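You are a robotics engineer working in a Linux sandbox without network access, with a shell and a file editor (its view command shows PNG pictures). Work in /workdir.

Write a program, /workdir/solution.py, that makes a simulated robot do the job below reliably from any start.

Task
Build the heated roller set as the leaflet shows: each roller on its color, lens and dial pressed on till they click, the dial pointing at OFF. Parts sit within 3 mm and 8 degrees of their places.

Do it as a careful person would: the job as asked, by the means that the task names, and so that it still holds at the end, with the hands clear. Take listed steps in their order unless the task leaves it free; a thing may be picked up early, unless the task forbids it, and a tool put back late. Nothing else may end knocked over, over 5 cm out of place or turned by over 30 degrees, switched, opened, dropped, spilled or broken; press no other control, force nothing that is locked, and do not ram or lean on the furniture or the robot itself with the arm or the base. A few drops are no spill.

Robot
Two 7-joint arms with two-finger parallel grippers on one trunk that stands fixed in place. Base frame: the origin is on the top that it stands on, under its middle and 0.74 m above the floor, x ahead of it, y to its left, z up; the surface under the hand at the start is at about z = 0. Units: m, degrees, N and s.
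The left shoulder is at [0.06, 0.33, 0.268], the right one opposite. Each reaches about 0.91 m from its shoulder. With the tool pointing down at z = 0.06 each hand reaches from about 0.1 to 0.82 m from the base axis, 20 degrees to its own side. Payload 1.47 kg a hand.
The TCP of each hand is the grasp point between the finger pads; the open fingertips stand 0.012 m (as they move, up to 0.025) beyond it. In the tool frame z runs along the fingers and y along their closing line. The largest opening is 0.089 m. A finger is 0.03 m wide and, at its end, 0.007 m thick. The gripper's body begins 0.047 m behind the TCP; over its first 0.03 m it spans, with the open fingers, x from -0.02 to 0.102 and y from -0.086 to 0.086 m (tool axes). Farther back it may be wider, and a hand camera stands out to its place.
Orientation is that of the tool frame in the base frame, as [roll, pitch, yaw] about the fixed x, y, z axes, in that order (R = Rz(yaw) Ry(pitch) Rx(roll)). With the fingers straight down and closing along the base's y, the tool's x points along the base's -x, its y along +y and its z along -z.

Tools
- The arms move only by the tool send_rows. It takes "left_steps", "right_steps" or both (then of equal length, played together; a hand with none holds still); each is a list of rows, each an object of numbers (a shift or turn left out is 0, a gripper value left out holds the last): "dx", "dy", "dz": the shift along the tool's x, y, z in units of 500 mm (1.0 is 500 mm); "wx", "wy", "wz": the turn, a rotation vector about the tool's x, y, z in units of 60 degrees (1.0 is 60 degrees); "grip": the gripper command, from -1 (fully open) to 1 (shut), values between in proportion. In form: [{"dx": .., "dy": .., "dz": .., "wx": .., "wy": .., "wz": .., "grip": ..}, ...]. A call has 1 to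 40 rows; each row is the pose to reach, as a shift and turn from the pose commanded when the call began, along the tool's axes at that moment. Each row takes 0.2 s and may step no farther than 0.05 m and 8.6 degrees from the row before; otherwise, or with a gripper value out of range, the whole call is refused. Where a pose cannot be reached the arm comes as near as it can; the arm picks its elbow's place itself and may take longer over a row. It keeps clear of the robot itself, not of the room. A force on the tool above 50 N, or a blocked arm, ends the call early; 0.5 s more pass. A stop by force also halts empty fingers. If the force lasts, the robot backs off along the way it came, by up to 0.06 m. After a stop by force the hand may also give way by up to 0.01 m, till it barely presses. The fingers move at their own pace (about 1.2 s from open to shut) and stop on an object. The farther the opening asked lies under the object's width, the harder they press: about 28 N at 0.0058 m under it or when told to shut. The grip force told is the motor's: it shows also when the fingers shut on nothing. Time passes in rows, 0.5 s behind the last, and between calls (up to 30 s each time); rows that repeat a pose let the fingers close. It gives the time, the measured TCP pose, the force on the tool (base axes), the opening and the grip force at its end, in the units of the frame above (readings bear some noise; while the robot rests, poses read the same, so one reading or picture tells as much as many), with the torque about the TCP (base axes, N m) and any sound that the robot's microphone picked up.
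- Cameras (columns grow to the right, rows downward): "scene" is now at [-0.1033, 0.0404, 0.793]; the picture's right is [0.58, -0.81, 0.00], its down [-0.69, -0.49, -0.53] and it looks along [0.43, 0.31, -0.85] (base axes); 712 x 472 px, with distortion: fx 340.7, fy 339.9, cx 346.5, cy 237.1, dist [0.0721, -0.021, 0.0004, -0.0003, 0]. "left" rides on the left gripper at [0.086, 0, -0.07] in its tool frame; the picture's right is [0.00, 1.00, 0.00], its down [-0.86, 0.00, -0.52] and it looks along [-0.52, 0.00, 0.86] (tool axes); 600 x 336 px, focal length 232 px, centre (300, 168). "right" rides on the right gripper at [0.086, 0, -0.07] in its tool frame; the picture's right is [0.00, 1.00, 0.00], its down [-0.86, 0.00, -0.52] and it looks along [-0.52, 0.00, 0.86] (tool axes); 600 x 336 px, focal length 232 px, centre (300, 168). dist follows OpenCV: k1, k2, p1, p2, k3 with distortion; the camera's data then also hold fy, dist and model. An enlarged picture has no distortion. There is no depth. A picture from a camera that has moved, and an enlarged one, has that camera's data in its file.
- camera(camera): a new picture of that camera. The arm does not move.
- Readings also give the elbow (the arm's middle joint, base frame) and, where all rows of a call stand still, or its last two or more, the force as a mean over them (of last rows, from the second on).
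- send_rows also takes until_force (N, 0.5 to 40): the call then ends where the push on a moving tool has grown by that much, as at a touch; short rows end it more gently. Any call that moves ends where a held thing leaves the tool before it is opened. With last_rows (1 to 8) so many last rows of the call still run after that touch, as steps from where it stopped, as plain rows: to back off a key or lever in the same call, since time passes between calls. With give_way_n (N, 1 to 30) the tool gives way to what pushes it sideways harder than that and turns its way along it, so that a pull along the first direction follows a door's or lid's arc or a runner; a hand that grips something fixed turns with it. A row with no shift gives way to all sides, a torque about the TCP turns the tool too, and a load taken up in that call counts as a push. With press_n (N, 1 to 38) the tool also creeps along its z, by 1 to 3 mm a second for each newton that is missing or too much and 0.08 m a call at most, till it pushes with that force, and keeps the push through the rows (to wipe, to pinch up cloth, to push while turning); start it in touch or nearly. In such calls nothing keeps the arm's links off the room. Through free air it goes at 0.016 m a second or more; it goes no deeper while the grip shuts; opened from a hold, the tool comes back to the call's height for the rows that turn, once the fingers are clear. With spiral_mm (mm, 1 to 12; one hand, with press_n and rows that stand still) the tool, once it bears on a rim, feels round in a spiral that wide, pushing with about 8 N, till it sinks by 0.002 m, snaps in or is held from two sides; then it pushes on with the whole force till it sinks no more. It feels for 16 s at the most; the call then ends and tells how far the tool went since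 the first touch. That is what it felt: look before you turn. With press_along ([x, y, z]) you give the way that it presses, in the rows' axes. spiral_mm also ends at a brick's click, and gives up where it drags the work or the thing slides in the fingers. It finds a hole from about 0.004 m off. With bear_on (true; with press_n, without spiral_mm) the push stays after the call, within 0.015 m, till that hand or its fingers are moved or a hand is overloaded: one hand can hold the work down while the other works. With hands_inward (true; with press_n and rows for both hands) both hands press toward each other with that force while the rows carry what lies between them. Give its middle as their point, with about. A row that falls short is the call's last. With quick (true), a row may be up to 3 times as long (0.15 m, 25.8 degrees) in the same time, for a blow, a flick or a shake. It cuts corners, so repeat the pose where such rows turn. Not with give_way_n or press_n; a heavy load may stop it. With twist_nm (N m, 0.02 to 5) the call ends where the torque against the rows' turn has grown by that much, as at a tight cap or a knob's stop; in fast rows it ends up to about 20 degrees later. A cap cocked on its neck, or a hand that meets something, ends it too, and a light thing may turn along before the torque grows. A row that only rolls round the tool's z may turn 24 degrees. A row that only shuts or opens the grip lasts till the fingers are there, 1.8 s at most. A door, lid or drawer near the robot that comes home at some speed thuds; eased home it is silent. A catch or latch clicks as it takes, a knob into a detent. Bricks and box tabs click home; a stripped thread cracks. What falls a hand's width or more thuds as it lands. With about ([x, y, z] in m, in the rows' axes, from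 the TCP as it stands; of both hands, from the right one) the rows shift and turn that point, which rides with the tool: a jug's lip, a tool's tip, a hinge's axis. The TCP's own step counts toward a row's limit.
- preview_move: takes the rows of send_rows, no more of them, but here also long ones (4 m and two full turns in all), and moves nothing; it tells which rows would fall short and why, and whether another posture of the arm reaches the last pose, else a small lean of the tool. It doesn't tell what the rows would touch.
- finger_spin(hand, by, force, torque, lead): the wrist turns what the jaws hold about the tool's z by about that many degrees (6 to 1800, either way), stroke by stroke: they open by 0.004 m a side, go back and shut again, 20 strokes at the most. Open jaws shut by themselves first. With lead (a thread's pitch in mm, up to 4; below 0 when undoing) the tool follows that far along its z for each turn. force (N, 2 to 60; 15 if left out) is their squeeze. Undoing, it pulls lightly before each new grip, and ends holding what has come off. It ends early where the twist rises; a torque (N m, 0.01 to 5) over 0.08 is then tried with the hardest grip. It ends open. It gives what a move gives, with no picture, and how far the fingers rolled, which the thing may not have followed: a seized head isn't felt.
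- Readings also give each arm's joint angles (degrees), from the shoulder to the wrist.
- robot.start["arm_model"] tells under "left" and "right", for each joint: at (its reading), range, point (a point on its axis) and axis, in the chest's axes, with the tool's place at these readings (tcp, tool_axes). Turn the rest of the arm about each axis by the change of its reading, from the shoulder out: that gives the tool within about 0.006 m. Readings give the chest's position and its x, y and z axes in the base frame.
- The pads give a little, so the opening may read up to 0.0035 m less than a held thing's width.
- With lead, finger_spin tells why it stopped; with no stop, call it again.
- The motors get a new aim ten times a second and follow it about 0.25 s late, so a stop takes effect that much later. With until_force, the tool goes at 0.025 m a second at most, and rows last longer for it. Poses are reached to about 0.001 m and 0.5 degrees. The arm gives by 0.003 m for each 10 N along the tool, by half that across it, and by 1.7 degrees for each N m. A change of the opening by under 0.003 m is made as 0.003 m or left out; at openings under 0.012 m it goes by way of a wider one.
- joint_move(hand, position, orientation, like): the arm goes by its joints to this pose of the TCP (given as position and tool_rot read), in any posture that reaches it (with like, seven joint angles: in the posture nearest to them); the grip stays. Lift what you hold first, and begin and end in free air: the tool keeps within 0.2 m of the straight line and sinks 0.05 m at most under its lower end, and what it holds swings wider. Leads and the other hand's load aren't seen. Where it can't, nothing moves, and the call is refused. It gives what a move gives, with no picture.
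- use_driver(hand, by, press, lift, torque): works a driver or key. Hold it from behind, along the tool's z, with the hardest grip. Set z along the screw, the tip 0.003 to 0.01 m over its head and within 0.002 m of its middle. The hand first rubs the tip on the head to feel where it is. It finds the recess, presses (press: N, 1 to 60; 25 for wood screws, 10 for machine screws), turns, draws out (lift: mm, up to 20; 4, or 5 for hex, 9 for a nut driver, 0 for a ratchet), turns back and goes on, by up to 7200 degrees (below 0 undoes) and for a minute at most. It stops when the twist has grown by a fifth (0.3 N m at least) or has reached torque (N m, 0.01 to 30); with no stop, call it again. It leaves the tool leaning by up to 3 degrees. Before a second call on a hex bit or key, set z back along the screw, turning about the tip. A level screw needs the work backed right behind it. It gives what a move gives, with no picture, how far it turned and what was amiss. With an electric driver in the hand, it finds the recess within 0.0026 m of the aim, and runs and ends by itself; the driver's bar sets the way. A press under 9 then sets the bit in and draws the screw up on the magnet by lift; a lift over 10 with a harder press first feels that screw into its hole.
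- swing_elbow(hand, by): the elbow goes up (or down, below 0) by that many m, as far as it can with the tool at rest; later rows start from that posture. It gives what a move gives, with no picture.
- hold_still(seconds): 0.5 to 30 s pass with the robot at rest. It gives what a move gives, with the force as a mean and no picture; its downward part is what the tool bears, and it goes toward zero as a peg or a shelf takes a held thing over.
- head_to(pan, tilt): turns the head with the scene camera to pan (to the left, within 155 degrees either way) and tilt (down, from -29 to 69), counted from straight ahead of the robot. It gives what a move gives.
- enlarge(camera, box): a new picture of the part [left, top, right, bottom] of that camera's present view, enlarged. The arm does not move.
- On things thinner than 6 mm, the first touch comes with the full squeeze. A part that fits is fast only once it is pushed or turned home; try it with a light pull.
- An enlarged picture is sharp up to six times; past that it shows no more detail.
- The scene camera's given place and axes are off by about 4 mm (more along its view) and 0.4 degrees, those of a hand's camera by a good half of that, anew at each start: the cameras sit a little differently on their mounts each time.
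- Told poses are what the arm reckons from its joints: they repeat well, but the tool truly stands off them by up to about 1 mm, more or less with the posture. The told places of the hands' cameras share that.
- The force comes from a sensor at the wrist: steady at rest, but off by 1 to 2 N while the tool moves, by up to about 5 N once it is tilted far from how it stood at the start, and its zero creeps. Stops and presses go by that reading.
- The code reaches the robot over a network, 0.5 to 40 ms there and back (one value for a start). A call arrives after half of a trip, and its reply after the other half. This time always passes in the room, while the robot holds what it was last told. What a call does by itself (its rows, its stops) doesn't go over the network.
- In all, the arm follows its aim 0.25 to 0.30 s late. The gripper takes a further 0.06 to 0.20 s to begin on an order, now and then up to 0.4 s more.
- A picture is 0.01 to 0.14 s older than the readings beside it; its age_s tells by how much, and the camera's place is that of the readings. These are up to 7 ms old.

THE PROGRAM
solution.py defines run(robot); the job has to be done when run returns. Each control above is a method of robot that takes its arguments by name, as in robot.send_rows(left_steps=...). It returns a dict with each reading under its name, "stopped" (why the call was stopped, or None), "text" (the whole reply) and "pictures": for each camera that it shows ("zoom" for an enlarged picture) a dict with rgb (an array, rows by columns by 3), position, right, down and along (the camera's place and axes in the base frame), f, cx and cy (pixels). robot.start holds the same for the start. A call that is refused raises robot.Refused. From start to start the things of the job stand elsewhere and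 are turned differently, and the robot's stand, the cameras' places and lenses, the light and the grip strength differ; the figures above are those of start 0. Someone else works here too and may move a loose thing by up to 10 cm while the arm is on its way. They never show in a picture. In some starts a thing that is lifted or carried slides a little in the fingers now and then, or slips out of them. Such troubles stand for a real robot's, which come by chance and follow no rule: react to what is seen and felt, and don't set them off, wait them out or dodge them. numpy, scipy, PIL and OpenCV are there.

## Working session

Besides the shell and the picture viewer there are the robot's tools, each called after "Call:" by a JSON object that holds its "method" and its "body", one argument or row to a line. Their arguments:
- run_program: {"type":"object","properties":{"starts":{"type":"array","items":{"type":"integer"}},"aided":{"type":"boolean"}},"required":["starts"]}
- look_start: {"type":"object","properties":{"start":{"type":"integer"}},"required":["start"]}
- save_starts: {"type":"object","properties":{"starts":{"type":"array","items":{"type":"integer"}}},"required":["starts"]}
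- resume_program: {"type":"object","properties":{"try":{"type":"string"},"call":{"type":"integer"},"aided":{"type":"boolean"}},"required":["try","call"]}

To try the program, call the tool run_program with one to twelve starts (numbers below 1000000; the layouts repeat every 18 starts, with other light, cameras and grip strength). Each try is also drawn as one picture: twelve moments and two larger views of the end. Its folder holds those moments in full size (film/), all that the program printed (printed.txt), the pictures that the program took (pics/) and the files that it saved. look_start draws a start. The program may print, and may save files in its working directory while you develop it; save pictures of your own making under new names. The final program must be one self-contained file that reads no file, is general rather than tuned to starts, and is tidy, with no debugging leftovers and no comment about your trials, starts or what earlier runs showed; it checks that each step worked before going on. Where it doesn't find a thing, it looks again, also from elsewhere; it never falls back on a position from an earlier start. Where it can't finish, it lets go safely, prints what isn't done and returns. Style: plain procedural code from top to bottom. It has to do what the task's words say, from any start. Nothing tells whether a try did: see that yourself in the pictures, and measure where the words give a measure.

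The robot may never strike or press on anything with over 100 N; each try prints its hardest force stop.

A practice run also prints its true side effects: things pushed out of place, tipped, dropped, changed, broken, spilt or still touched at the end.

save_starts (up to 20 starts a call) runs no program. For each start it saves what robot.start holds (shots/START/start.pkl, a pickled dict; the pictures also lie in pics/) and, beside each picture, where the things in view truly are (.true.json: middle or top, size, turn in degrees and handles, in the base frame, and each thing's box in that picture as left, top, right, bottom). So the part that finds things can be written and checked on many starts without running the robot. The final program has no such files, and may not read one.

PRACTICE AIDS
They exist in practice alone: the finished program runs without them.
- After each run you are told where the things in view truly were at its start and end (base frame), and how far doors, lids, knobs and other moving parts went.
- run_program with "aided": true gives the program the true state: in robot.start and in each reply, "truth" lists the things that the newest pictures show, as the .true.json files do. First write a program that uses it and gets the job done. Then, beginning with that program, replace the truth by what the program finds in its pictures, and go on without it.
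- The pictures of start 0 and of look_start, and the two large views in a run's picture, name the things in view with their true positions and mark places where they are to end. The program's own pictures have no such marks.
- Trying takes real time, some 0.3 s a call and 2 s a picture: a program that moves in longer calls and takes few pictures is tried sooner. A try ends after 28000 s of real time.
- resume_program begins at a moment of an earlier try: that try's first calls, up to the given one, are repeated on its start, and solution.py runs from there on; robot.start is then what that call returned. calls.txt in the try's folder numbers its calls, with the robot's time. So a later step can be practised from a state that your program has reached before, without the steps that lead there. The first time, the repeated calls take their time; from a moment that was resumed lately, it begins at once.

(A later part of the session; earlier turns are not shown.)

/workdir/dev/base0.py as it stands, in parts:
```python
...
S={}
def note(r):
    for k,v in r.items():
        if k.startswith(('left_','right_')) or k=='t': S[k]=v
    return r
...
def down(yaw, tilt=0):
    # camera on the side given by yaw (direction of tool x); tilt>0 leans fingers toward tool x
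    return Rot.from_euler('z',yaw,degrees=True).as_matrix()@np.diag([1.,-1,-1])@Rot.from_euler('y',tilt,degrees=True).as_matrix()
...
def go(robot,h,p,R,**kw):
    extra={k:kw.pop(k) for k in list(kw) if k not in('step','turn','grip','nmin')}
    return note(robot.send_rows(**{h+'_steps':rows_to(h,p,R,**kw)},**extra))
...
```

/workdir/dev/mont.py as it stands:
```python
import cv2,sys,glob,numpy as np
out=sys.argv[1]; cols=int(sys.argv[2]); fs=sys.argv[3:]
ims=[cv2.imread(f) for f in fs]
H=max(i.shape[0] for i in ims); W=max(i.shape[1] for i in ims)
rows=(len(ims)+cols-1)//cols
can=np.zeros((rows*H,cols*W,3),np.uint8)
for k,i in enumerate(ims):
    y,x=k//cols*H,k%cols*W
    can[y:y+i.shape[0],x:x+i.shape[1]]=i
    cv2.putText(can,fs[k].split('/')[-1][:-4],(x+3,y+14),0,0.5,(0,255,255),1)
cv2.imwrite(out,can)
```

Call:
{"method": "run_program", "body": {
  "starts": [0]
}}

```text
start 0: the program ran to its end; ended at 28 s after 26 calls; force stops 0; side effects: none; picture: runs/006_start0/film.png
truly, at the start (base frame, m): roller heater middle [0.383, 0.262, 0.05], turned -90.0 degrees; roller deck middle [0.139, 0.467, 0.017], turned -176.0 degrees; large roller middle [0.381, -0.015, 0.031], turned -90.0 degrees; large roller middle [0.565, 0.073, 0.031], turned -96.0 degrees; medium roller middle [0.309, -0.015, 0.031], turned -90.0 degrees; small roller middle [0.453, 0.109, 0.031], turned -90.0 degrees; small roller middle [0.309, 0.047, 0.031], turned -90.0 degrees; small roller middle [0.381, 0.109, 0.031], turned -90.0 degrees; small roller middle [0.266, 0.205, 0.031], turned -64.0 degrees; medium roller middle [0.329, 0.108, 0.031], turned 94.0 degrees; large roller middle [0.475, 0.051, 0.031], turned -87.0 degrees; large roller middle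 [0.42, 0.036, 0.031], turned -89.0 degrees; pin tub middle [0.21, 0.246, 0.018], turned 66.0 degrees; roller cover middle [0.407, 0.513, 0.05], turned -92.0 degrees; heat dial middle [0.247, 0.092, 0.009], turned 108.0 degrees; lamp lens middle [0.215, -0.006, 0.007], turned 56.0 degrees
truly, at the end (base frame, m): roller heater middle [0.383, 0.262, 0.05], turned -90.0 degrees; roller deck middle [0.139, 0.467, 0.017], turned -176.0 degrees; large roller middle [0.381, -0.015, 0.031], turned -90.0 degrees; large roller middle [0.565, 0.073, 0.031], turned -96.0 degrees; medium roller middle [0.309, -0.015, 0.031], turned -90.0 degrees; small roller middle [0.453, 0.109, 0.031], turned -90.0 degrees; small roller middle [0.309, 0.047, 0.031], turned -90.0 degrees; small roller middle [0.381, 0.109, 0.031], turned -90.0 degrees; small roller middle [0.266, 0.205, 0.031], turned -64.0 degrees; medium roller middle [0.329, 0.108, 0.031], turned 94.0 degrees; large roller middle [0.475, 0.051, 0.031], turned -87.0 degrees; large roller middle [0.42, 0.036, 0.031], turned -89.0 degrees; pin tub middle [0.21, 0.246, 0.018], turned 66.0 degrees; roller cover middle [0.407, 0.513, 0.05], turned -92.0 degrees; heat dial middle [0.247, 0.092, 0.009], turned 108.0 degrees; lamp lens middle [0.215, -0.006, 0.007], turned 56.0 degrees
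short right [0.0, 0.0, 0.2] -45 -45 None [ 0.11286241  0.20393759 -0.0201845 ]
short right [0.0, 0.0, 0.2] 0 -45 None [ 0.10210708 -0.0405      0.01992966]
jm right [0.4, -0.3, 0.3] None 2.6000000000000014 [0.3994, -0.2991, 0.2997] [100.9, -74.5, -49.8, 124.7, -51.8, 111.1, -121.2] ['stopped', 'text', 't', 'head pan, tilt', 'pictures']
jm left [0.3, 0.2, 0.3] None 2.1999999999999993 [0.3004, 0.1998, 0.2996] [36.1, -8.8, -17.5, 116.1, 10.5, 109.9, 19.9] ['stopped', 'text', 't', 'head pan, tilt', 'pictures']
jm left [0.3, 0.4, 0.3] None 1.5 [0.3003, 0.4003, 0.3004] [2.4, -47.7, -12.7, 142.5, -9.2, 84.4, -5.4] ['stopped', 'text', 't', 'head pan, tilt', 'pictures']
jm left [0.3, 0.4, 0.3] None 2.0 [0.3, 0.3999, 0.3003] [43.3, -62.5, -34.5, 140.2, -30.4, 96.5, -68.1] ['stopped', 'text', 't', 'head pan, tilt', 'pictures']
jm left [0.5, 0.1, 0.15] None 2.8000000000000007 [0.4999, 0.0999, 0.1498] [38.9, 33.1, 5.0, 89.3, -33.5, 92.4, -36.9] ['stopped', 'text', 't', 'head pan, tilt', 'pictures']
```

```bash
cd /workdir; d=$(ls -d runs/* | tail -1); cat $d/printed.txt; python3 dev/mont.py pics/a.png 3 $(ls $d/pics/*.png | tail -n +4)
```

```text
short right [0.0, 0.0, 0.2] -45 -45 None [ 0.11286241  0.20393759 -0.0201845 ]
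short right [0.0, 0.0, 0.2] 0 -45 None [ 0.10210708 -0.0405      0.01992966]
jm right [0.4, -0.3, 0.3] None 2.6000000000000014 [0.3994, -0.2991, 0.2997] [100.9, -74.5, -49.8, 124.7, -51.8, 111.1, -121.2] ['stopped', 'text', 't', 'head pan, tilt', 'pictures']
jm left [0.3, 0.2, 0.3] None 2.1999999999999993 [0.3004, 0.1998, 0.2996] [36.1, -8.8, -17.5, 116.1, 10.5, 109.9, 19.9] ['stopped', 'text', 't', 'head pan, tilt', 'pictures']
jm left [0.3, 0.4, 0.3] None 1.5 [0.3003, 0.4003, 0.3004] [2.4, -47.7, -12.7, 142.5, -9.2, 84.4, -5.4] ['stopped', 'text', 't', 'head pan, tilt', 'pictures']
jm left [0.3, 0.4, 0.3] None 2.0 [0.3, 0.3999, 0.3003] [43.3, -62.5, -34.5, 140.2, -30.4, 96.5, -68.1] ['stopped', 'text', 't', 'head pan, tilt', 'pictures']
jm left [0.5, 0.1, 0.15] None 2.8000000000000007 [0.4999, 0.0999, 0.1498] [38.9, 33.1, 5.0, 89.3, -33.5, 92.4, -36.9] ['stopped', 'text', 't', 'head pan, tilt', 'pictures']
```

View /workdir/pics/a.png

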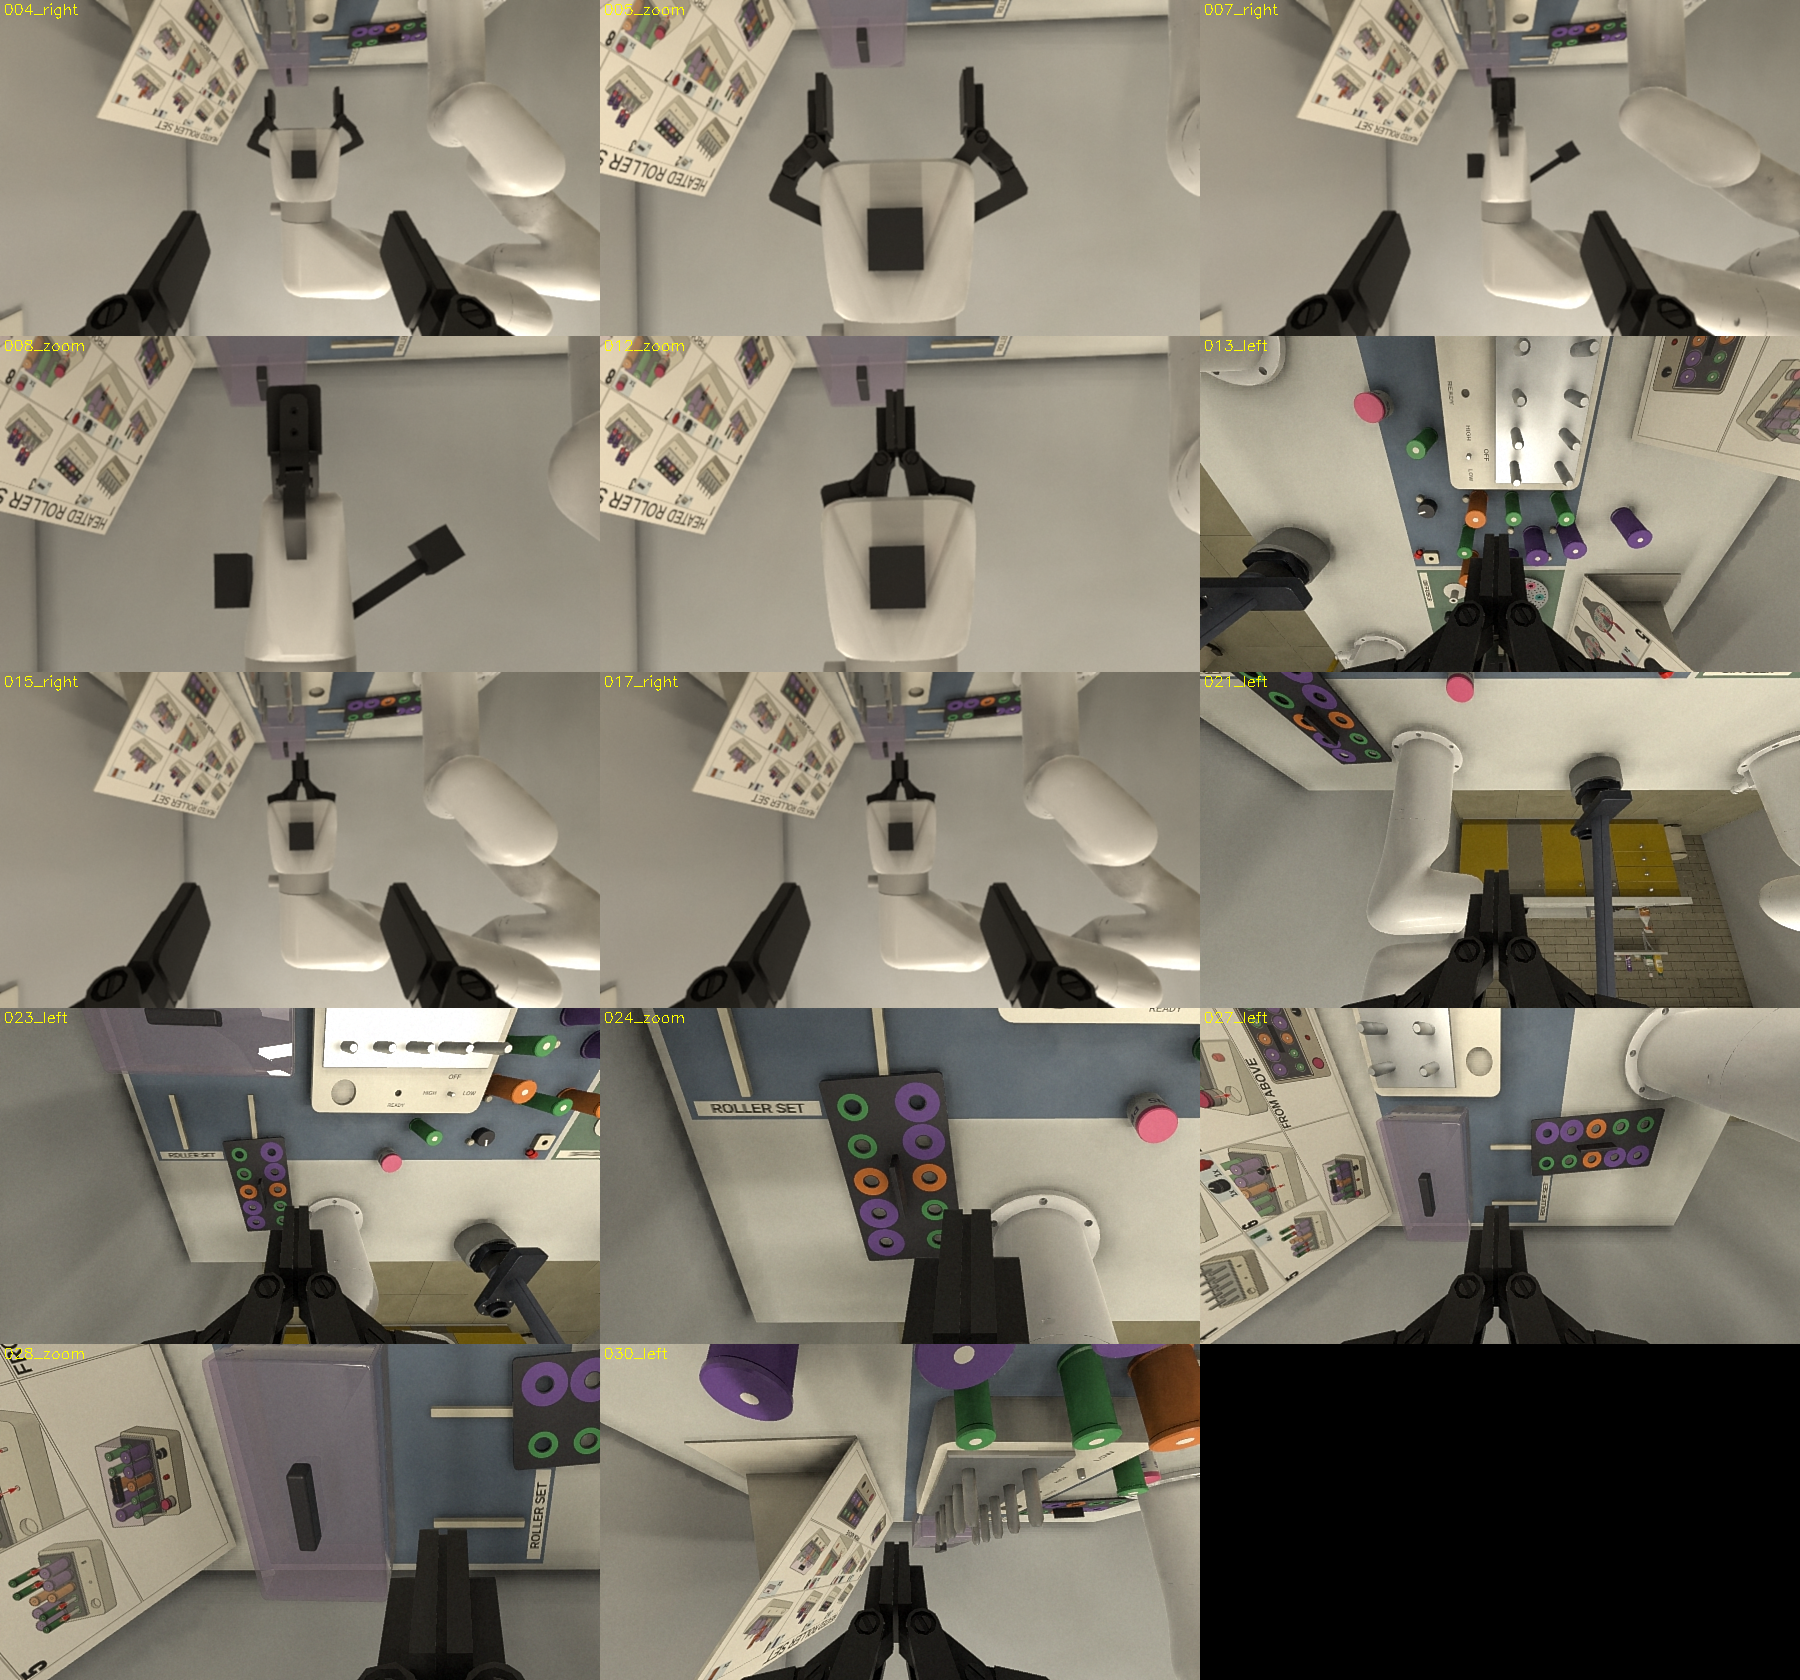

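```bash
cd /workdir; cat > dev/k0.py <<'E'
import pickle,numpy as np
from scipy.spatial.transform import Rotation as Rot
np.set_printoptions(precision=4,suppress=True,linewidth=150)
for s in [0,7]:
    d=pickle.load(open(f'shots/{s}/start.pkl','rb'))
    for h in ['left','right']:
        m=d['arm_model'][h]
        P=np.array(m['point']+[m['tcp']]);A=np.array(m['axis']);T=np.array(m['tool_axes']).T
        for j in range(7):
            R=Rot.from_rotvec(-np.radians(m['at'][j])*A[j]/np.linalg.norm(A[j])).as_matrix()
            P[j+1:]=(P[j+1:]-P[j])@R.T+P[j]; A[j+1:]=A[j+1:]@R.T; T=R@T
        print(s,h);print(np.hstack([P[:7],A]));print(P[7]);print(T)
E
python3 dev/k0.py
```

```text
0 left
[[ 0.06    0.33    0.      0.      0.     -1.    ]
 [ 0.06    0.33    0.      0.      1.      0.    ]
 [ 0.06    0.33    0.293  -0.      0.     -1.    ]
 [ 0.1126  0.33    0.293  -0.      1.      0.    ]
 [ 0.035   0.3301  0.6355  0.     -0.     -1.    ]
 [ 0.035   0.3301  0.6355  0.0001  1.      0.    ]
 [-0.0409  0.33    0.7325 -0.      0.     -1.    ]]
[-0.0409  0.33    0.8823]
[[-1.     -0.0001  0.    ]
 [ 0.0001 -1.     -0.    ]
 [ 0.     -0.      1.    ]]
0 right
[[ 0.06   -0.33    0.      0.      0.      1.    ]
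 [ 0.06   -0.33    0.     -0.0001  1.      0.    ]
 [ 0.06   -0.33    0.293  -0.     -0.      1.    ]
 [ 0.1125 -0.33    0.2931 -0.0001  1.      0.    ]
 [ 0.035  -0.33    0.6356 -0.0001 -0.      1.    ]
 [ 0.035  -0.33    0.6356 -0.0002  1.      0.    ]
 [-0.041  -0.3301  0.7326 -0.     -0.0001  1.    ]]
[-0.041  -0.3302  0.8823]
[[-1.      0.0002 -0.    ]
 [-0.0002 -1.     -0.0001]
 [-0.     -0.0001  1.    ]]
7 left
[[ 0.06    0.33    0.      0.      0.     -1.    ]
 [ 0.06    0.33    0.      0.0001  1.      0.    ]
 [ 0.06    0.33    0.2931 -0.      0.     -1.    ]
 [ 0.1126  0.33    0.293   0.0001  1.0001  0.    ]
 [ 0.0351  0.33    0.6355  0.      0.     -1.    ]
 [ 0.0351  0.33    0.6355  0.0001  1.      0.    ]
 [-0.041   0.33    0.7326 -0.     -0.     -1.    ]]
[-0.0409  0.3299  0.8824]
[[-1.     -0.0001  0.    ]
 [ 0.0001 -1.      0.    ]
 [ 0.      0.      1.    ]]
7 right
[[ 0.06   -0.33    0.      0.      0.      1.    ]
 [ 0.06   -0.33    0.      0.      1.      0.    ]
 [ 0.06   -0.33    0.2931 -0.0001  0.      1.    ]
 [ 0.1125 -0.33    0.293   0.      1.      0.    ]
 [ 0.0349 -0.33    0.6354 -0.0001 -0.0001  0.9999]
 [ 0.0349 -0.33    0.6354 -0.      0.9999  0.0001]
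 [-0.0411 -0.3301  0.7325 -0.0002 -0.0001  1.    ]]
[-0.0412 -0.3301  0.8823]
[[-1.      0.0001 -0.0002]
 [-0.0001 -1.     -0.0001]
 [-0.0002 -0.0001  1.    ]]
```

Call:
{"method": "save_starts", "body": {
  "starts": [18,19,20,21,22,23,24,25,26,27,28,29,30,31,32,33,34,35]
}}

```text
shots/18: start.pkl, pics/000_scene.true.json, pics/000_right.true.json, pics/000_left.true.json
shots/19: start.pkl, pics/000_scene.true.json, pics/000_right.true.json, pics/000_left.true.json
shots/20: start.pkl, pics/000_scene.true.json, pics/000_right.true.json, pics/000_left.true.json
shots/21: start.pkl, pics/000_scene.true.json, pics/000_right.true.json, pics/000_left.true.json
shots/22: start.pkl, pics/000_scene.true.json, pics/000_right.true.json, pics/000_left.true.json
shots/23: start.pkl, pics/000_scene.true.json, pics/000_right.true.json, pics/000_left.true.json
shots/24: start.pkl, pics/000_scene.true.json, pics/000_right.true.json, pics/000_left.true.json
shots/25: start.pkl, pics/000_scene.true.json, pics/000_right.true.json, pics/000_left.true.json
shots/26: start.pkl, pics/000_scene.true.json, pics/000_right.true.json, pics/000_left.true.json
shots/27: start.pkl, pics/000_scene.true.json, pics/000_right.true.json, pics/000_left.true.json
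shots/28: start.pkl, pics/000_scene.true.json, pics/000_right.true.json, pics/000_left.true.json
shots/29: start.pkl, pics/000_scene.true.json, pics/000_right.true.json, pics/000_left.true.json
shots/30: start.pkl, pics/000_scene.true.json, pics/000_right.true.json, pics/000_left.true.json
shots/31: start.pkl, pics/000_scene.true.json, pics/000_right.true.json, pics/000_left.true.json
shots/32: start.pkl, pics/000_scene.true.json, pics/000_right.true.json, pics/000_left.true.json
shots/33: start.pkl, pics/000_scene.true.json, pics/000_right.true.json, pics/000_left.true.json
shots/34: start.pkl, pics/000_scene.true.json, pics/000_right.true.json, pics/000_left.true.json
shots/35: start.pkl, pics/000_scene.true.json, pics/000_right.true.json, pics/000_left.true.json
```

```bash
cd /workdir; cat > dev/u.py <<'E'
import json,pickle,glob,sys,os
import numpy as np, cv2
from scipy.spatial.transform import Rotation as Rot
np.set_printoptions(precision=4,suppress=True,linewidth=170)
def load(f):
    f=f.replace('.png','')
    c={k:(np.array(v,float) if isinstance(v,list) else v) for k,v in json.load(open(f+'.json')).items()}
    c['rgb']=cv2.imread(f+'.png')[:,:,::-1].copy(); return c
def proj(c,P):
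    d=np.array(P,float)-c['position']; z=d@c['along']
    x,y=(d@c['right'])/z,(d@c['down'])/z
    if 'dist' in c:
        k1,k2,p1,p2,k3=c['dist']; r=x*x+y*y; g=1+k1*r+k2*r*r+k3*r**3
        x,y=x*g+2*p1*x*y+p2*(r+2*x*x), y*g+p1*(r+2*y*y)+2*p2*x*y
    return np.stack([c['cx']+c['f']*x, c['cy']+c.get('fy',c['f'])*y],-1)
def ray(c,uv):
    uv=np.array(uv,float)
    x,y=(uv[...,0]-c['cx'])/c['f'],(uv[...,1]-c['cy'])/c.get('fy',c['f'])
    if 'dist' in c:
        k1,k2,p1,p2,k3=c['dist']; x0,y0=x,y
        for _ in range(8):
            r=x*x+y*y; g=1+k1*r+k2*r*r+k3*r**3; x,y=x0/g,y0/g
    return x[...,None]*c['right']+y[...,None]*c['down']+c['along']
def onz(c,uv,z):
    d=ray(c,uv); return c['position']+d*((z-c['position'][2])/d[...,2])[...,None]
def tri(obs):
    A=np.zeros((3,3));b=np.zeros(3)
    for c,uv in obs:
        d=ray(c,uv);d/=np.linalg.norm(d);M=np.eye(3)-np.outer(d,d);A+=M;b+=M@c['position']
    return np.linalg.solve(A,b)
def ortho(c,x0,x1,y0,y1,z,res):
    xs=np.arange(x1,x0,-res);ys=np.arange(y1,y0,-res)
    X,Y=np.meshgrid(xs,ys,indexing='ij'); P=np.stack([X,Y,X*0+z],-1)
    uv=proj(c,P).astype(np.float32); uv[(P-c['position'])@c['along']<0.02]=-9
    return cv2.remap(c['rgb'],uv[...,0],uv[...,1],cv2.INTER_LINEAR)
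def save(f,rgb): cv2.imwrite(f,np.ascontiguousarray(rgb[:,:,::-1]))
def things(s):
    T={}
    for c in ['scene','left','right']:
        for t in json.load(open(f'shots/{s}/pics/000_{c}.true.json'))['things']:
            T[(t['name'],tuple(t['centre']))]=t
    return [T[k] for k in sorted(T)]
E
cat > dev/t1.py <<'E'
from u import *
for s in range(18):
    a=things(s);b=things(s+18)
    A={(t['name'],tuple(t['centre']),t['yaw']) for t in a};B={(t['name'],tuple(t['centre']),t['yaw']) for t in b}
    print(s,len(A),len(B),A^B)
ims=[]
for s in range(18):
    d=pickle.load(open(f'shots/{s}/start.pkl','rb'))
    o=ortho(d['pictures']['scene'],-0.15,0.8,-0.3,0.8,0,0.0025)
    for x in np.arange(-0.1,0.8,0.1): cv2.line(o,(0,int((0.8-x)/0.0025)),(10,int((0.8-x)/0.0025)),(255,255,0))
    for y in np.arange(-0.2,0.8,0.1): cv2.line(o,(int((0.8-y)/0.0025),0),(int((0.8-y)/0.0025),400),(255,255,0)) if y>0.45 else None
    cv2.putText(o,str(s),(400,20),0,0.6,(255,255,0),2)
    ims.append(o)
save('pics/a.png',np.vstack([np.hstack(ims[i*4:i*4+4]) for i in range(4)]))
E
PYTHONPATH=dev python3 dev/t1.py
```

```text
Traceback (most recent call last):
  File "/workdir/dev/t1.py", line 1, in <module>
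    from u import *
  File "/workdir/dev/u.py", line 2, in <module>
    import numpy as np, cv2
ModuleNotFoundError: No module named 'cv2'
```

View /workdir/pics/a.png

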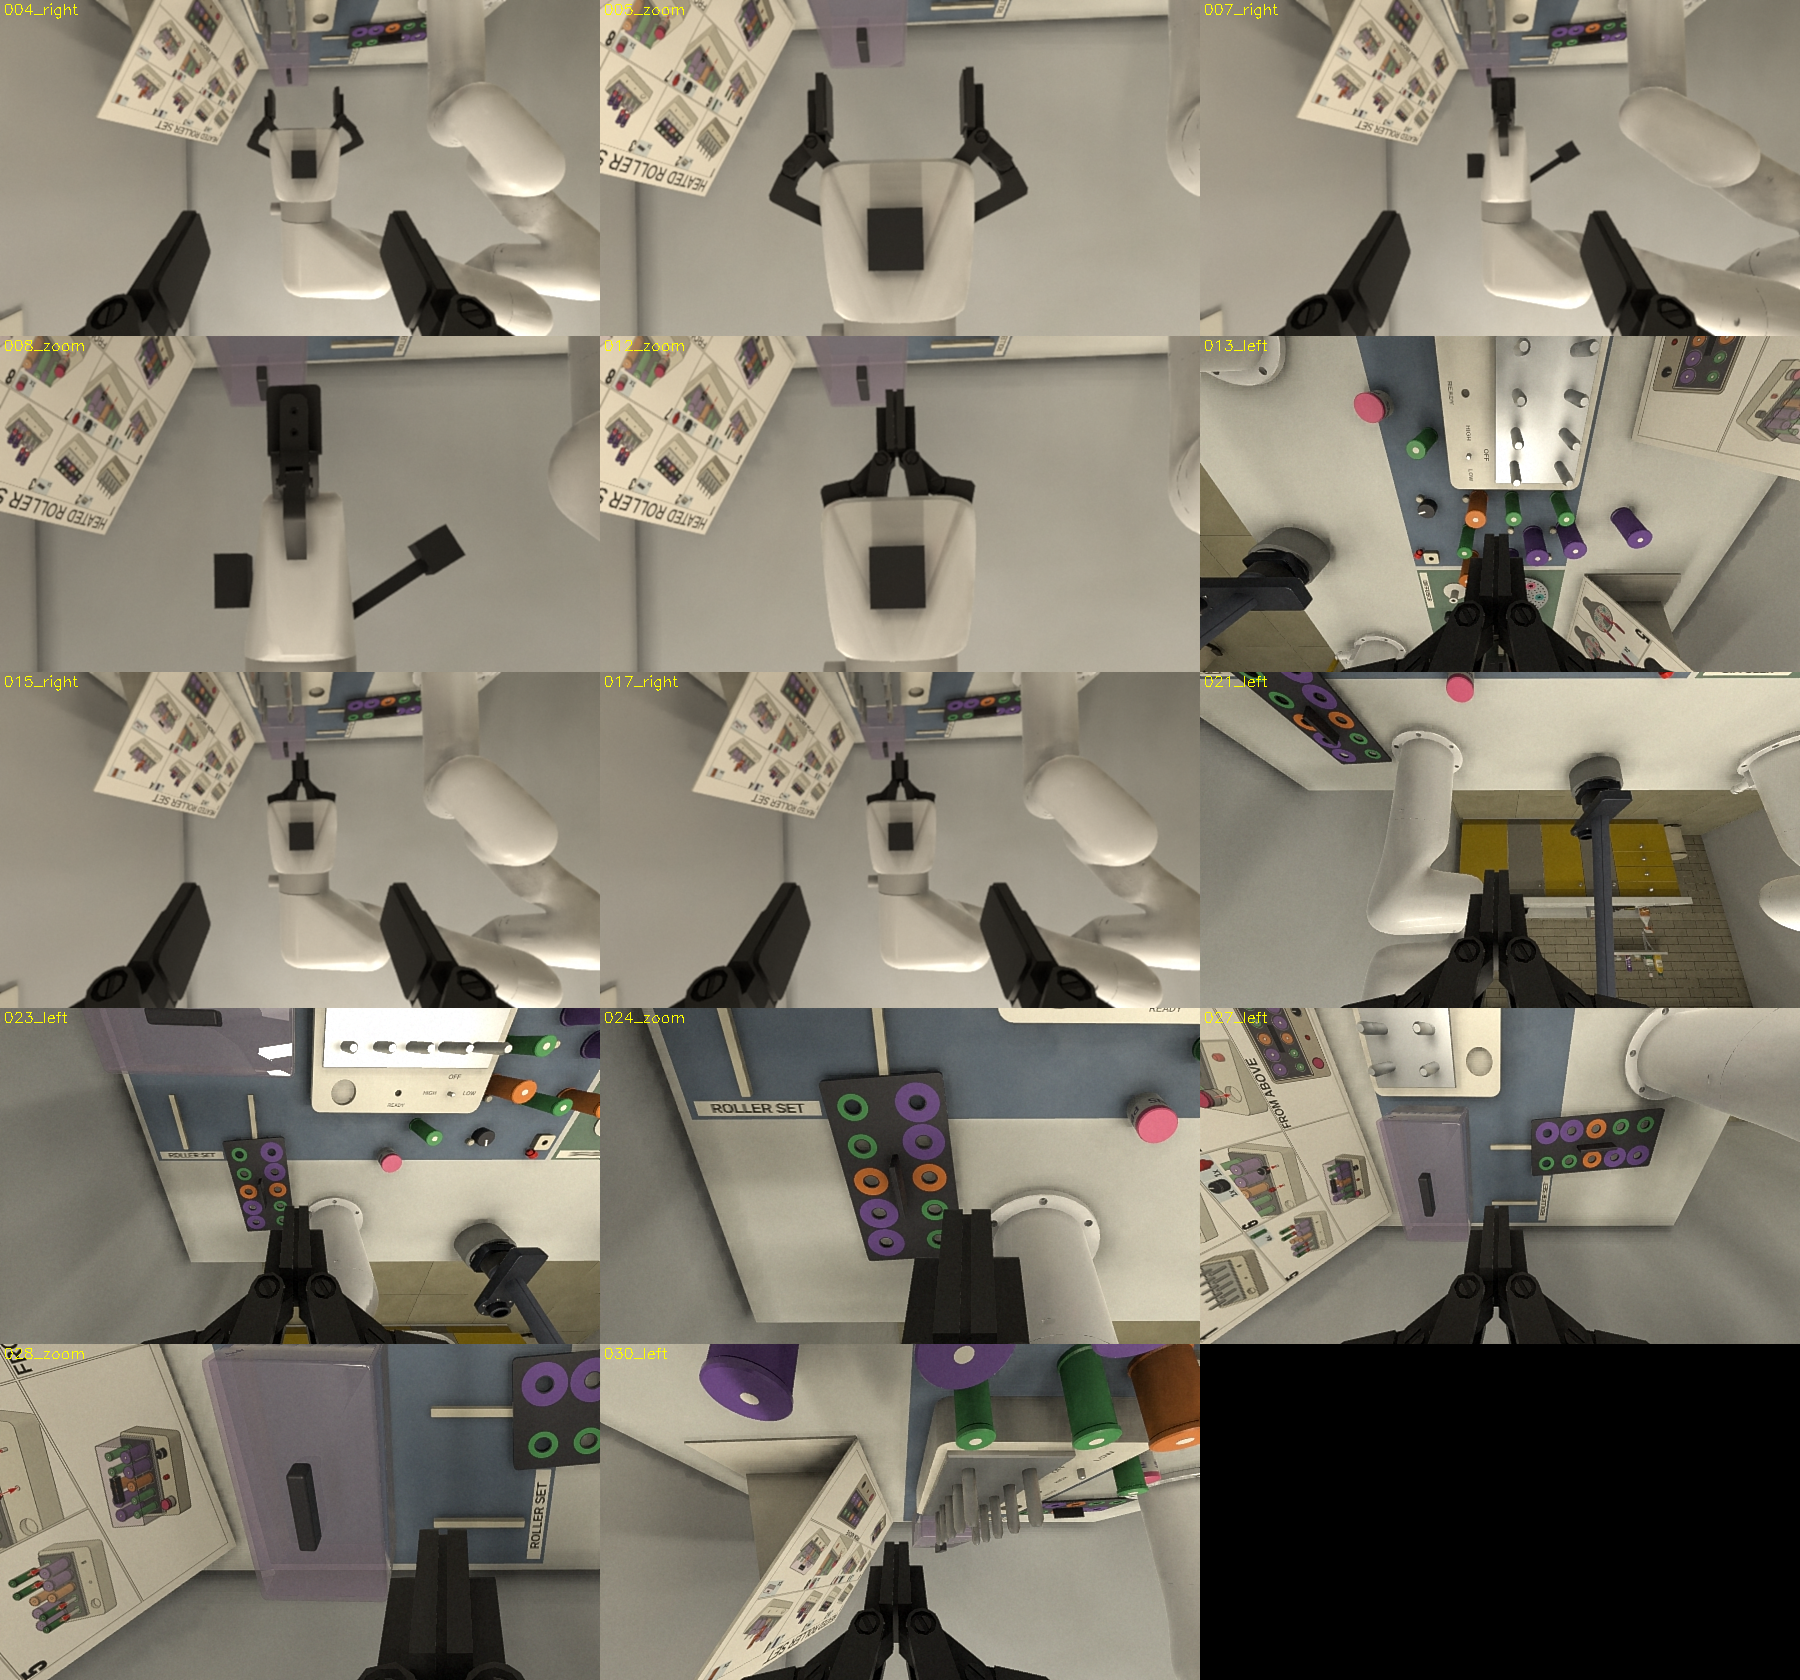

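```bash
cd /workdir; python3 dev/t1.py
```

```text
0 16 16 {('face plate', (0.405, -0.127, 0.011), -90.0), ('pin tub', (0.21, 0.246, 0.018), 66.0)}
1 16 16 {('medium roller', (0.259, 0.035, 0.031), -90.0), ('roller heater', (0.294, 0.325, 0.05), -87.0), ('roller heater', (0.295, 0.325, 0.05), -87.0), ('medium roller', (0.259, 0.034, 0.031), -90.0)}
2 16 16 set()
3 16 16 set()
4 16 16 {('air baffle', (0.27, -0.115, 0.013), -90.0), ('roller deck', (0.15, 0.535, 0.017), -72.0)}
5 16 16 {('face plate', (0.405, -0.127, 0.011), -90.0), ('large roller', (0.45, 0.007, 0.031), -96.0), ('roller set leaflet', (0.624, 0.262, 0.133), -87.0), ('large roller', (0.45, 0.008, 0.031), -96.0), ('roller cover', (0.426, 0.52, 0.05), -95.0), ('medium roller', (0.309, -0.015, 0.031), -90.0), ('roller cover', (0.427, 0.52, 0.05), -95.0), ('roller heater', (0.367, 0.27, 0.05), -89.0), ('medium roller', (0.309, -0.016, 0.031), -90.0), ('roller heater', (0.366, 0.27, 0.05), -89.0)}
6 16 16 {('roller deck', (0.187, 0.518, 0.018), 160.0), ('roller set leaflet', (0.654, 0.335, 0.133), -91.0)}
7 16 16 {('large roller', (0.36, -0.082, 0.031), -82.0), ('small roller', (0.303, 0.016, 0.031), -118.0), ('large roller', (0.36, -0.083, 0.031), -82.0), ('pin tub', (0.18, 0.267, 0.018), 1.0), ('lamp lens', (0.283, -0.109, 0.007), 110.0), ('lamp lens', (0.282, -0.109, 0.007), 110.0), ('small roller', (0.303, 0.016, 0.031), -117.0), ('pin tub', (0.18, 0.267, 0.018), 2.0)}
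8 16 16 set()
9 16 16 {('face plate', (0.305, -0.127, 0.011), -90.0), ('roller deck', (0.086, 0.542, 0.017), -83.0)}
10 16 16 {('roller deck', (0.27, 0.482, 0.02), -90.0), ('roller set leaflet', (0.655, 0.307, 0.133), -93.0)}
11 16 16 set()
12 16 16 {('heat dial', (0.077, 0.015, 0.009), -119.0), ('roller set leaflet', (0.551, 0.313, 0.133), -86.0)}
13 16 16 {('small roller', (0.309, 0.046, 0.031), -90.0), ('roller heater', (0.321, 0.294, 0.05), 2.0), ('small roller', (0.309, 0.047, 0.031), -90.0), ('roller heater', (0.321, 0.293, 0.05), 2.0), ('large roller', (0.529, -0.016, 0.031), 138.0), ('small roller', (0.155, 0.203, 0.031), 29.0), ('large roller', (0.529, -0.015, 0.031), 138.0), ('roller set leaflet', (0.586, 0.3, 0.133), -90.0), ('small roller', (0.156, 0.203, 0.031), 29.0), ('roller deck', (0.27, 0.533, 0.02), -90.0)}
14 16 16 set()
15 16 16 set()
16 16 16 {('face plate', (0.405, -0.127, 0.011), -90.0), ('roller set leaflet', (0.635, 0.199, 0.133), -88.0)}
17 16 16 {('roller deck', (0.192, 0.497, 0.018), -19.0), ('roller set leaflet', (0.631, 0.388, 0.133), -91.0)}
```

View /workdir/pics/a.png

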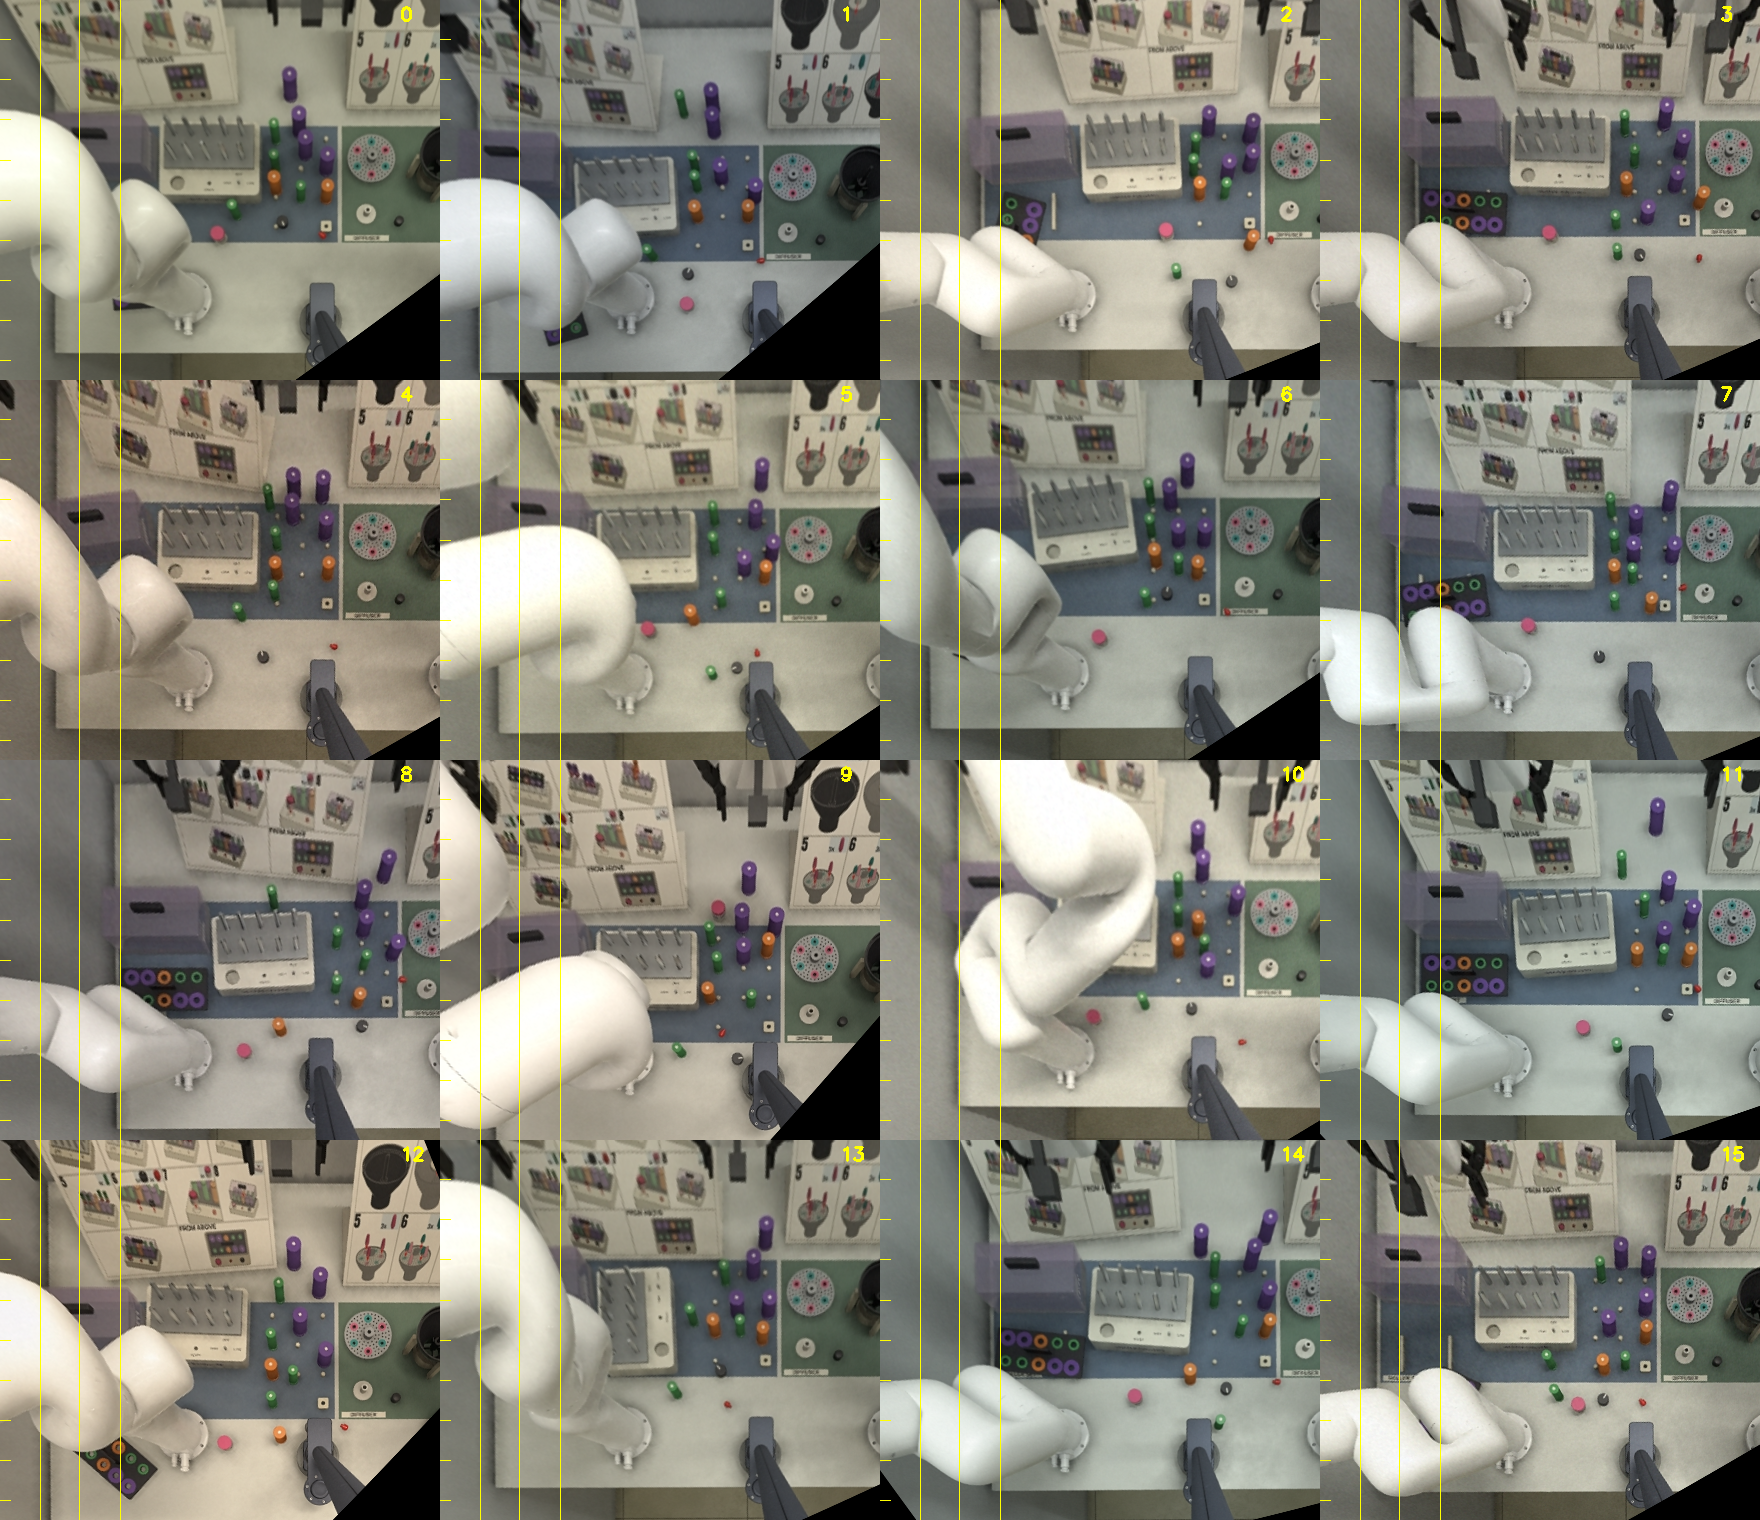

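```bash
cd /workdir; cat > dev/t2.py <<'E'
from u import *
c=load('runs/004_start0/pics/011_scene')
print('wall',onz(c,[[181,368],[156,468]],-0.74),'table corner',onz(c,[24,363],0))
c2=load('runs/004_start0/pics/013_scene')
print('wall',onz(c2,[[50,417],[300,338]],-0.74),onz(c2,[296,266],0))
def crop(f,box,k):
    c=load(f);x0,y0,x1,y1=box
    i=cv2.resize(c['rgb'][y0:y1,x0:x1],None,fx=k,fy=k,interpolation=cv2.INTER_CUBIC)
    i=(255*(i/255.)**0.7).astype(np.uint8)
    for x in range(x0-x0%20+20,x1,20): cv2.putText(i,str(x),(int((x-x0)*k),10),0,0.35,(255,255,0)); cv2.line(i,(int((x-x0)*k),0),(int((x-x0)*k),16),(255,255,0))
    for y in range(y0-y0%20+20,y1,20): cv2.putText(i,str(y),(0,int((y-y0)*k)),0,0.35,(255,255,0)); cv2.line(i,(0,int((y-y0)*k)),(16,int((y-y0)*k)),(255,255,0))
    return i
r='runs/006_start0/pics/'
save('pics/a.png',np.hstack([crop(r+'021_left',(340,60,460,210),4),crop(r+'023_left',(460,186,580,336),4),crop(r+'013_left',(0,170,140,320),4)]))
E
python3 dev/t2.py
```

```text
wall [[-0.0854  0.6757 -0.74  ]
 [-0.4222  0.6995 -0.74  ]] table corner [-0.078   0.6649  0.    ]
wall [[-1.1117  0.8157 -0.74  ]
 [-0.1082  0.7799 -0.74  ]] [-0.0755  0.6534  0.    ]
```

View /workdir/pics/a.png

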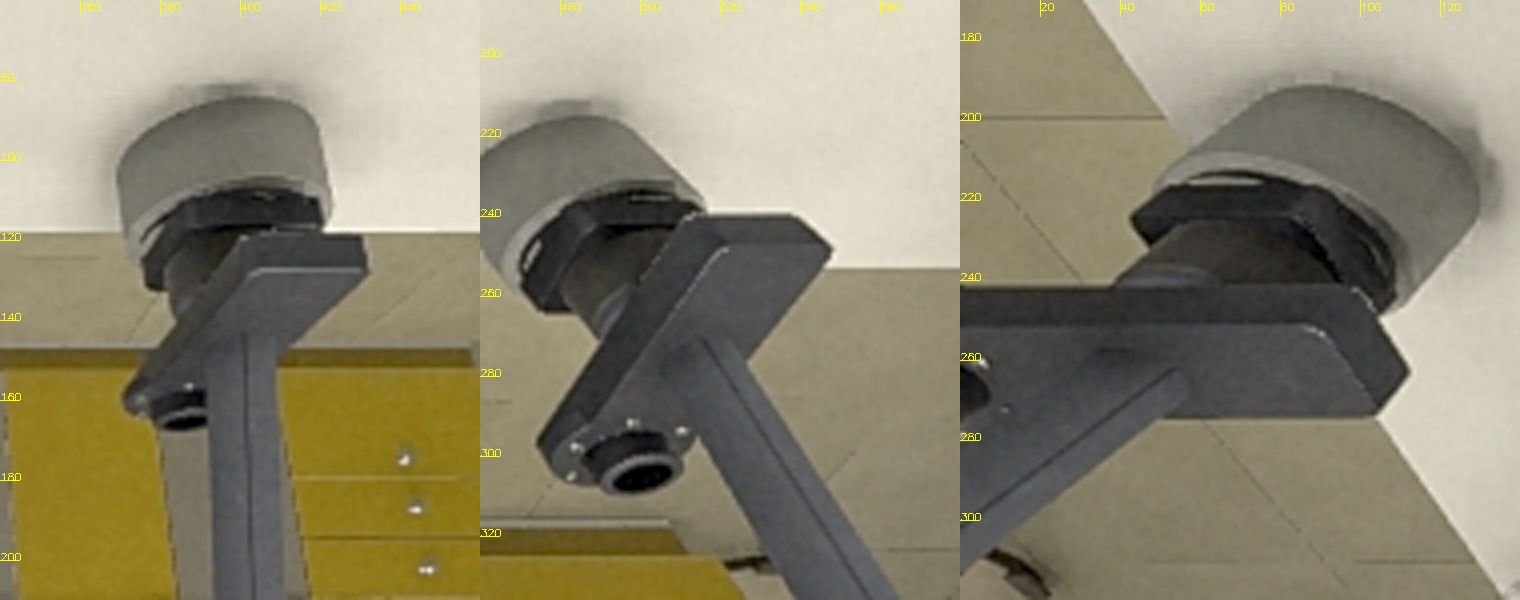

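```bash
cd /workdir; cat > dev/t3.py <<'E'
from u import *
r='runs/006_start0/pics/'
a,b,c=[load(r+n) for n in ['021_left','023_left','013_left']]
print(tri([(a,(402.5,127)),(b,(520.75,248.5)),(c,(90.5,252.5))]))
print(tri([(a,(431.5,127)),(b,(547.5,249)),(c,(104,274))]))
print(tri([(a,(401,120)),(b,(511,240)),(c,(97,242))]))
print(tri([(a,(401,144.5)),(b,(516,271)),(c,(54,263))]))
print(onz(a,[[400,85],[370,100],[418,92]],0),onz(c,[[90,192],[129,216]],0))
for x in (0.01,):
  for uv in [(402,209),(404,280)]:
    d=ray(a,uv); print(a['position']+d*(x-a['position'][0])/d[0])
E
python3 dev/t3.py
cat dev/base0.py > solution.py; cat >> solution.py <<'E'
def eul(R): return [float(x) for x in Rot.from_matrix(R).as_euler('xyz',degrees=True)]
def jm(robot,h,p,R,**kw):
    try:
        t0=S['t']
        r=note(robot.joint_move(hand=h,position=list(map(float,p)),orientation=eul(R),**kw)); print('jm',h,p,r['stopped'],S['t']-t0,S[h+'_position'],S[h+'_joint angles'])
    except robot.Refused as e: print('refused',p,e)
def run(robot):
    note(robot.start)
    jm(robot,'right',[0.35,-0.3,0.3],down(180))
    jm(robot,'left',[0.3,0.55,0.3],down(-90,-60))
    go(robot,'left',[0.3,0.60,0.3],down(-90,-60),grip=1)
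    robot.camera(camera='left')
    r=go(robot,'left',[0.3,0.80,0.3],down(-90,-60),until_force=4); print(r['stopped'],S['left_position'],S['left_force'])
    robot.camera(camera='left')
    go(robot,'left',[0.3,0.55,0.3],down(-90,-60))
    jm(robot,'left',[0.3,0.80,0.3],down(-90,-60))
    jm(robot,'left',[0.3,0.5,0.3],down(180,0))
    jm(robot,'left',[0.407,0.513,0.06],down(180,0))
    jm(robot,'left',[0.3,0.5,0.3],down(180,0))
    # fingers of the two hands meeting
    jm(robot,'left',[0.35,0.06,0.25],down(90,-45))
    jm(robot,'right',[0.35,-0.06,0.25],down(-90,-45))
    go(robot,'right',[0.35,-0.06,0.25],down(-90,-45),grip=0.5)
    go(robot,'left',[0.35,0.06,0.25],down(90,-45),grip=0.5)
    for y in [0.03,0.0,-0.01,-0.02,-0.03]:
        r=go(robot,'left',[0.35,y,0.25],down(90,-45),step=0.01); print(y,r['stopped'],S['left_position'],S['left_force'],S['left_opening'],S['right_position'],[k for k in r if not k.startswith(('left_','right_','chest'))])
    robot.camera(camera='left');robot.camera(camera='right')
E
```

```text
[0.0752 0.0323 0.1114]
[ 0.0697 -0.0181  0.1084]
[0.0722 0.0322 0.0942]
[0.0156 0.0113 0.1128]
[[ 0.0377  0.0072  0.    ]
 [-0.0103  0.0516  0.    ]
 [ 0.0163 -0.0379  0.    ]] [[-0.0001  0.0443  0.    ]
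 [ 0.0457 -0.0106  0.    ]]
[0.01   0.0256 0.2349]
[0.01   0.0383 0.3455]
```

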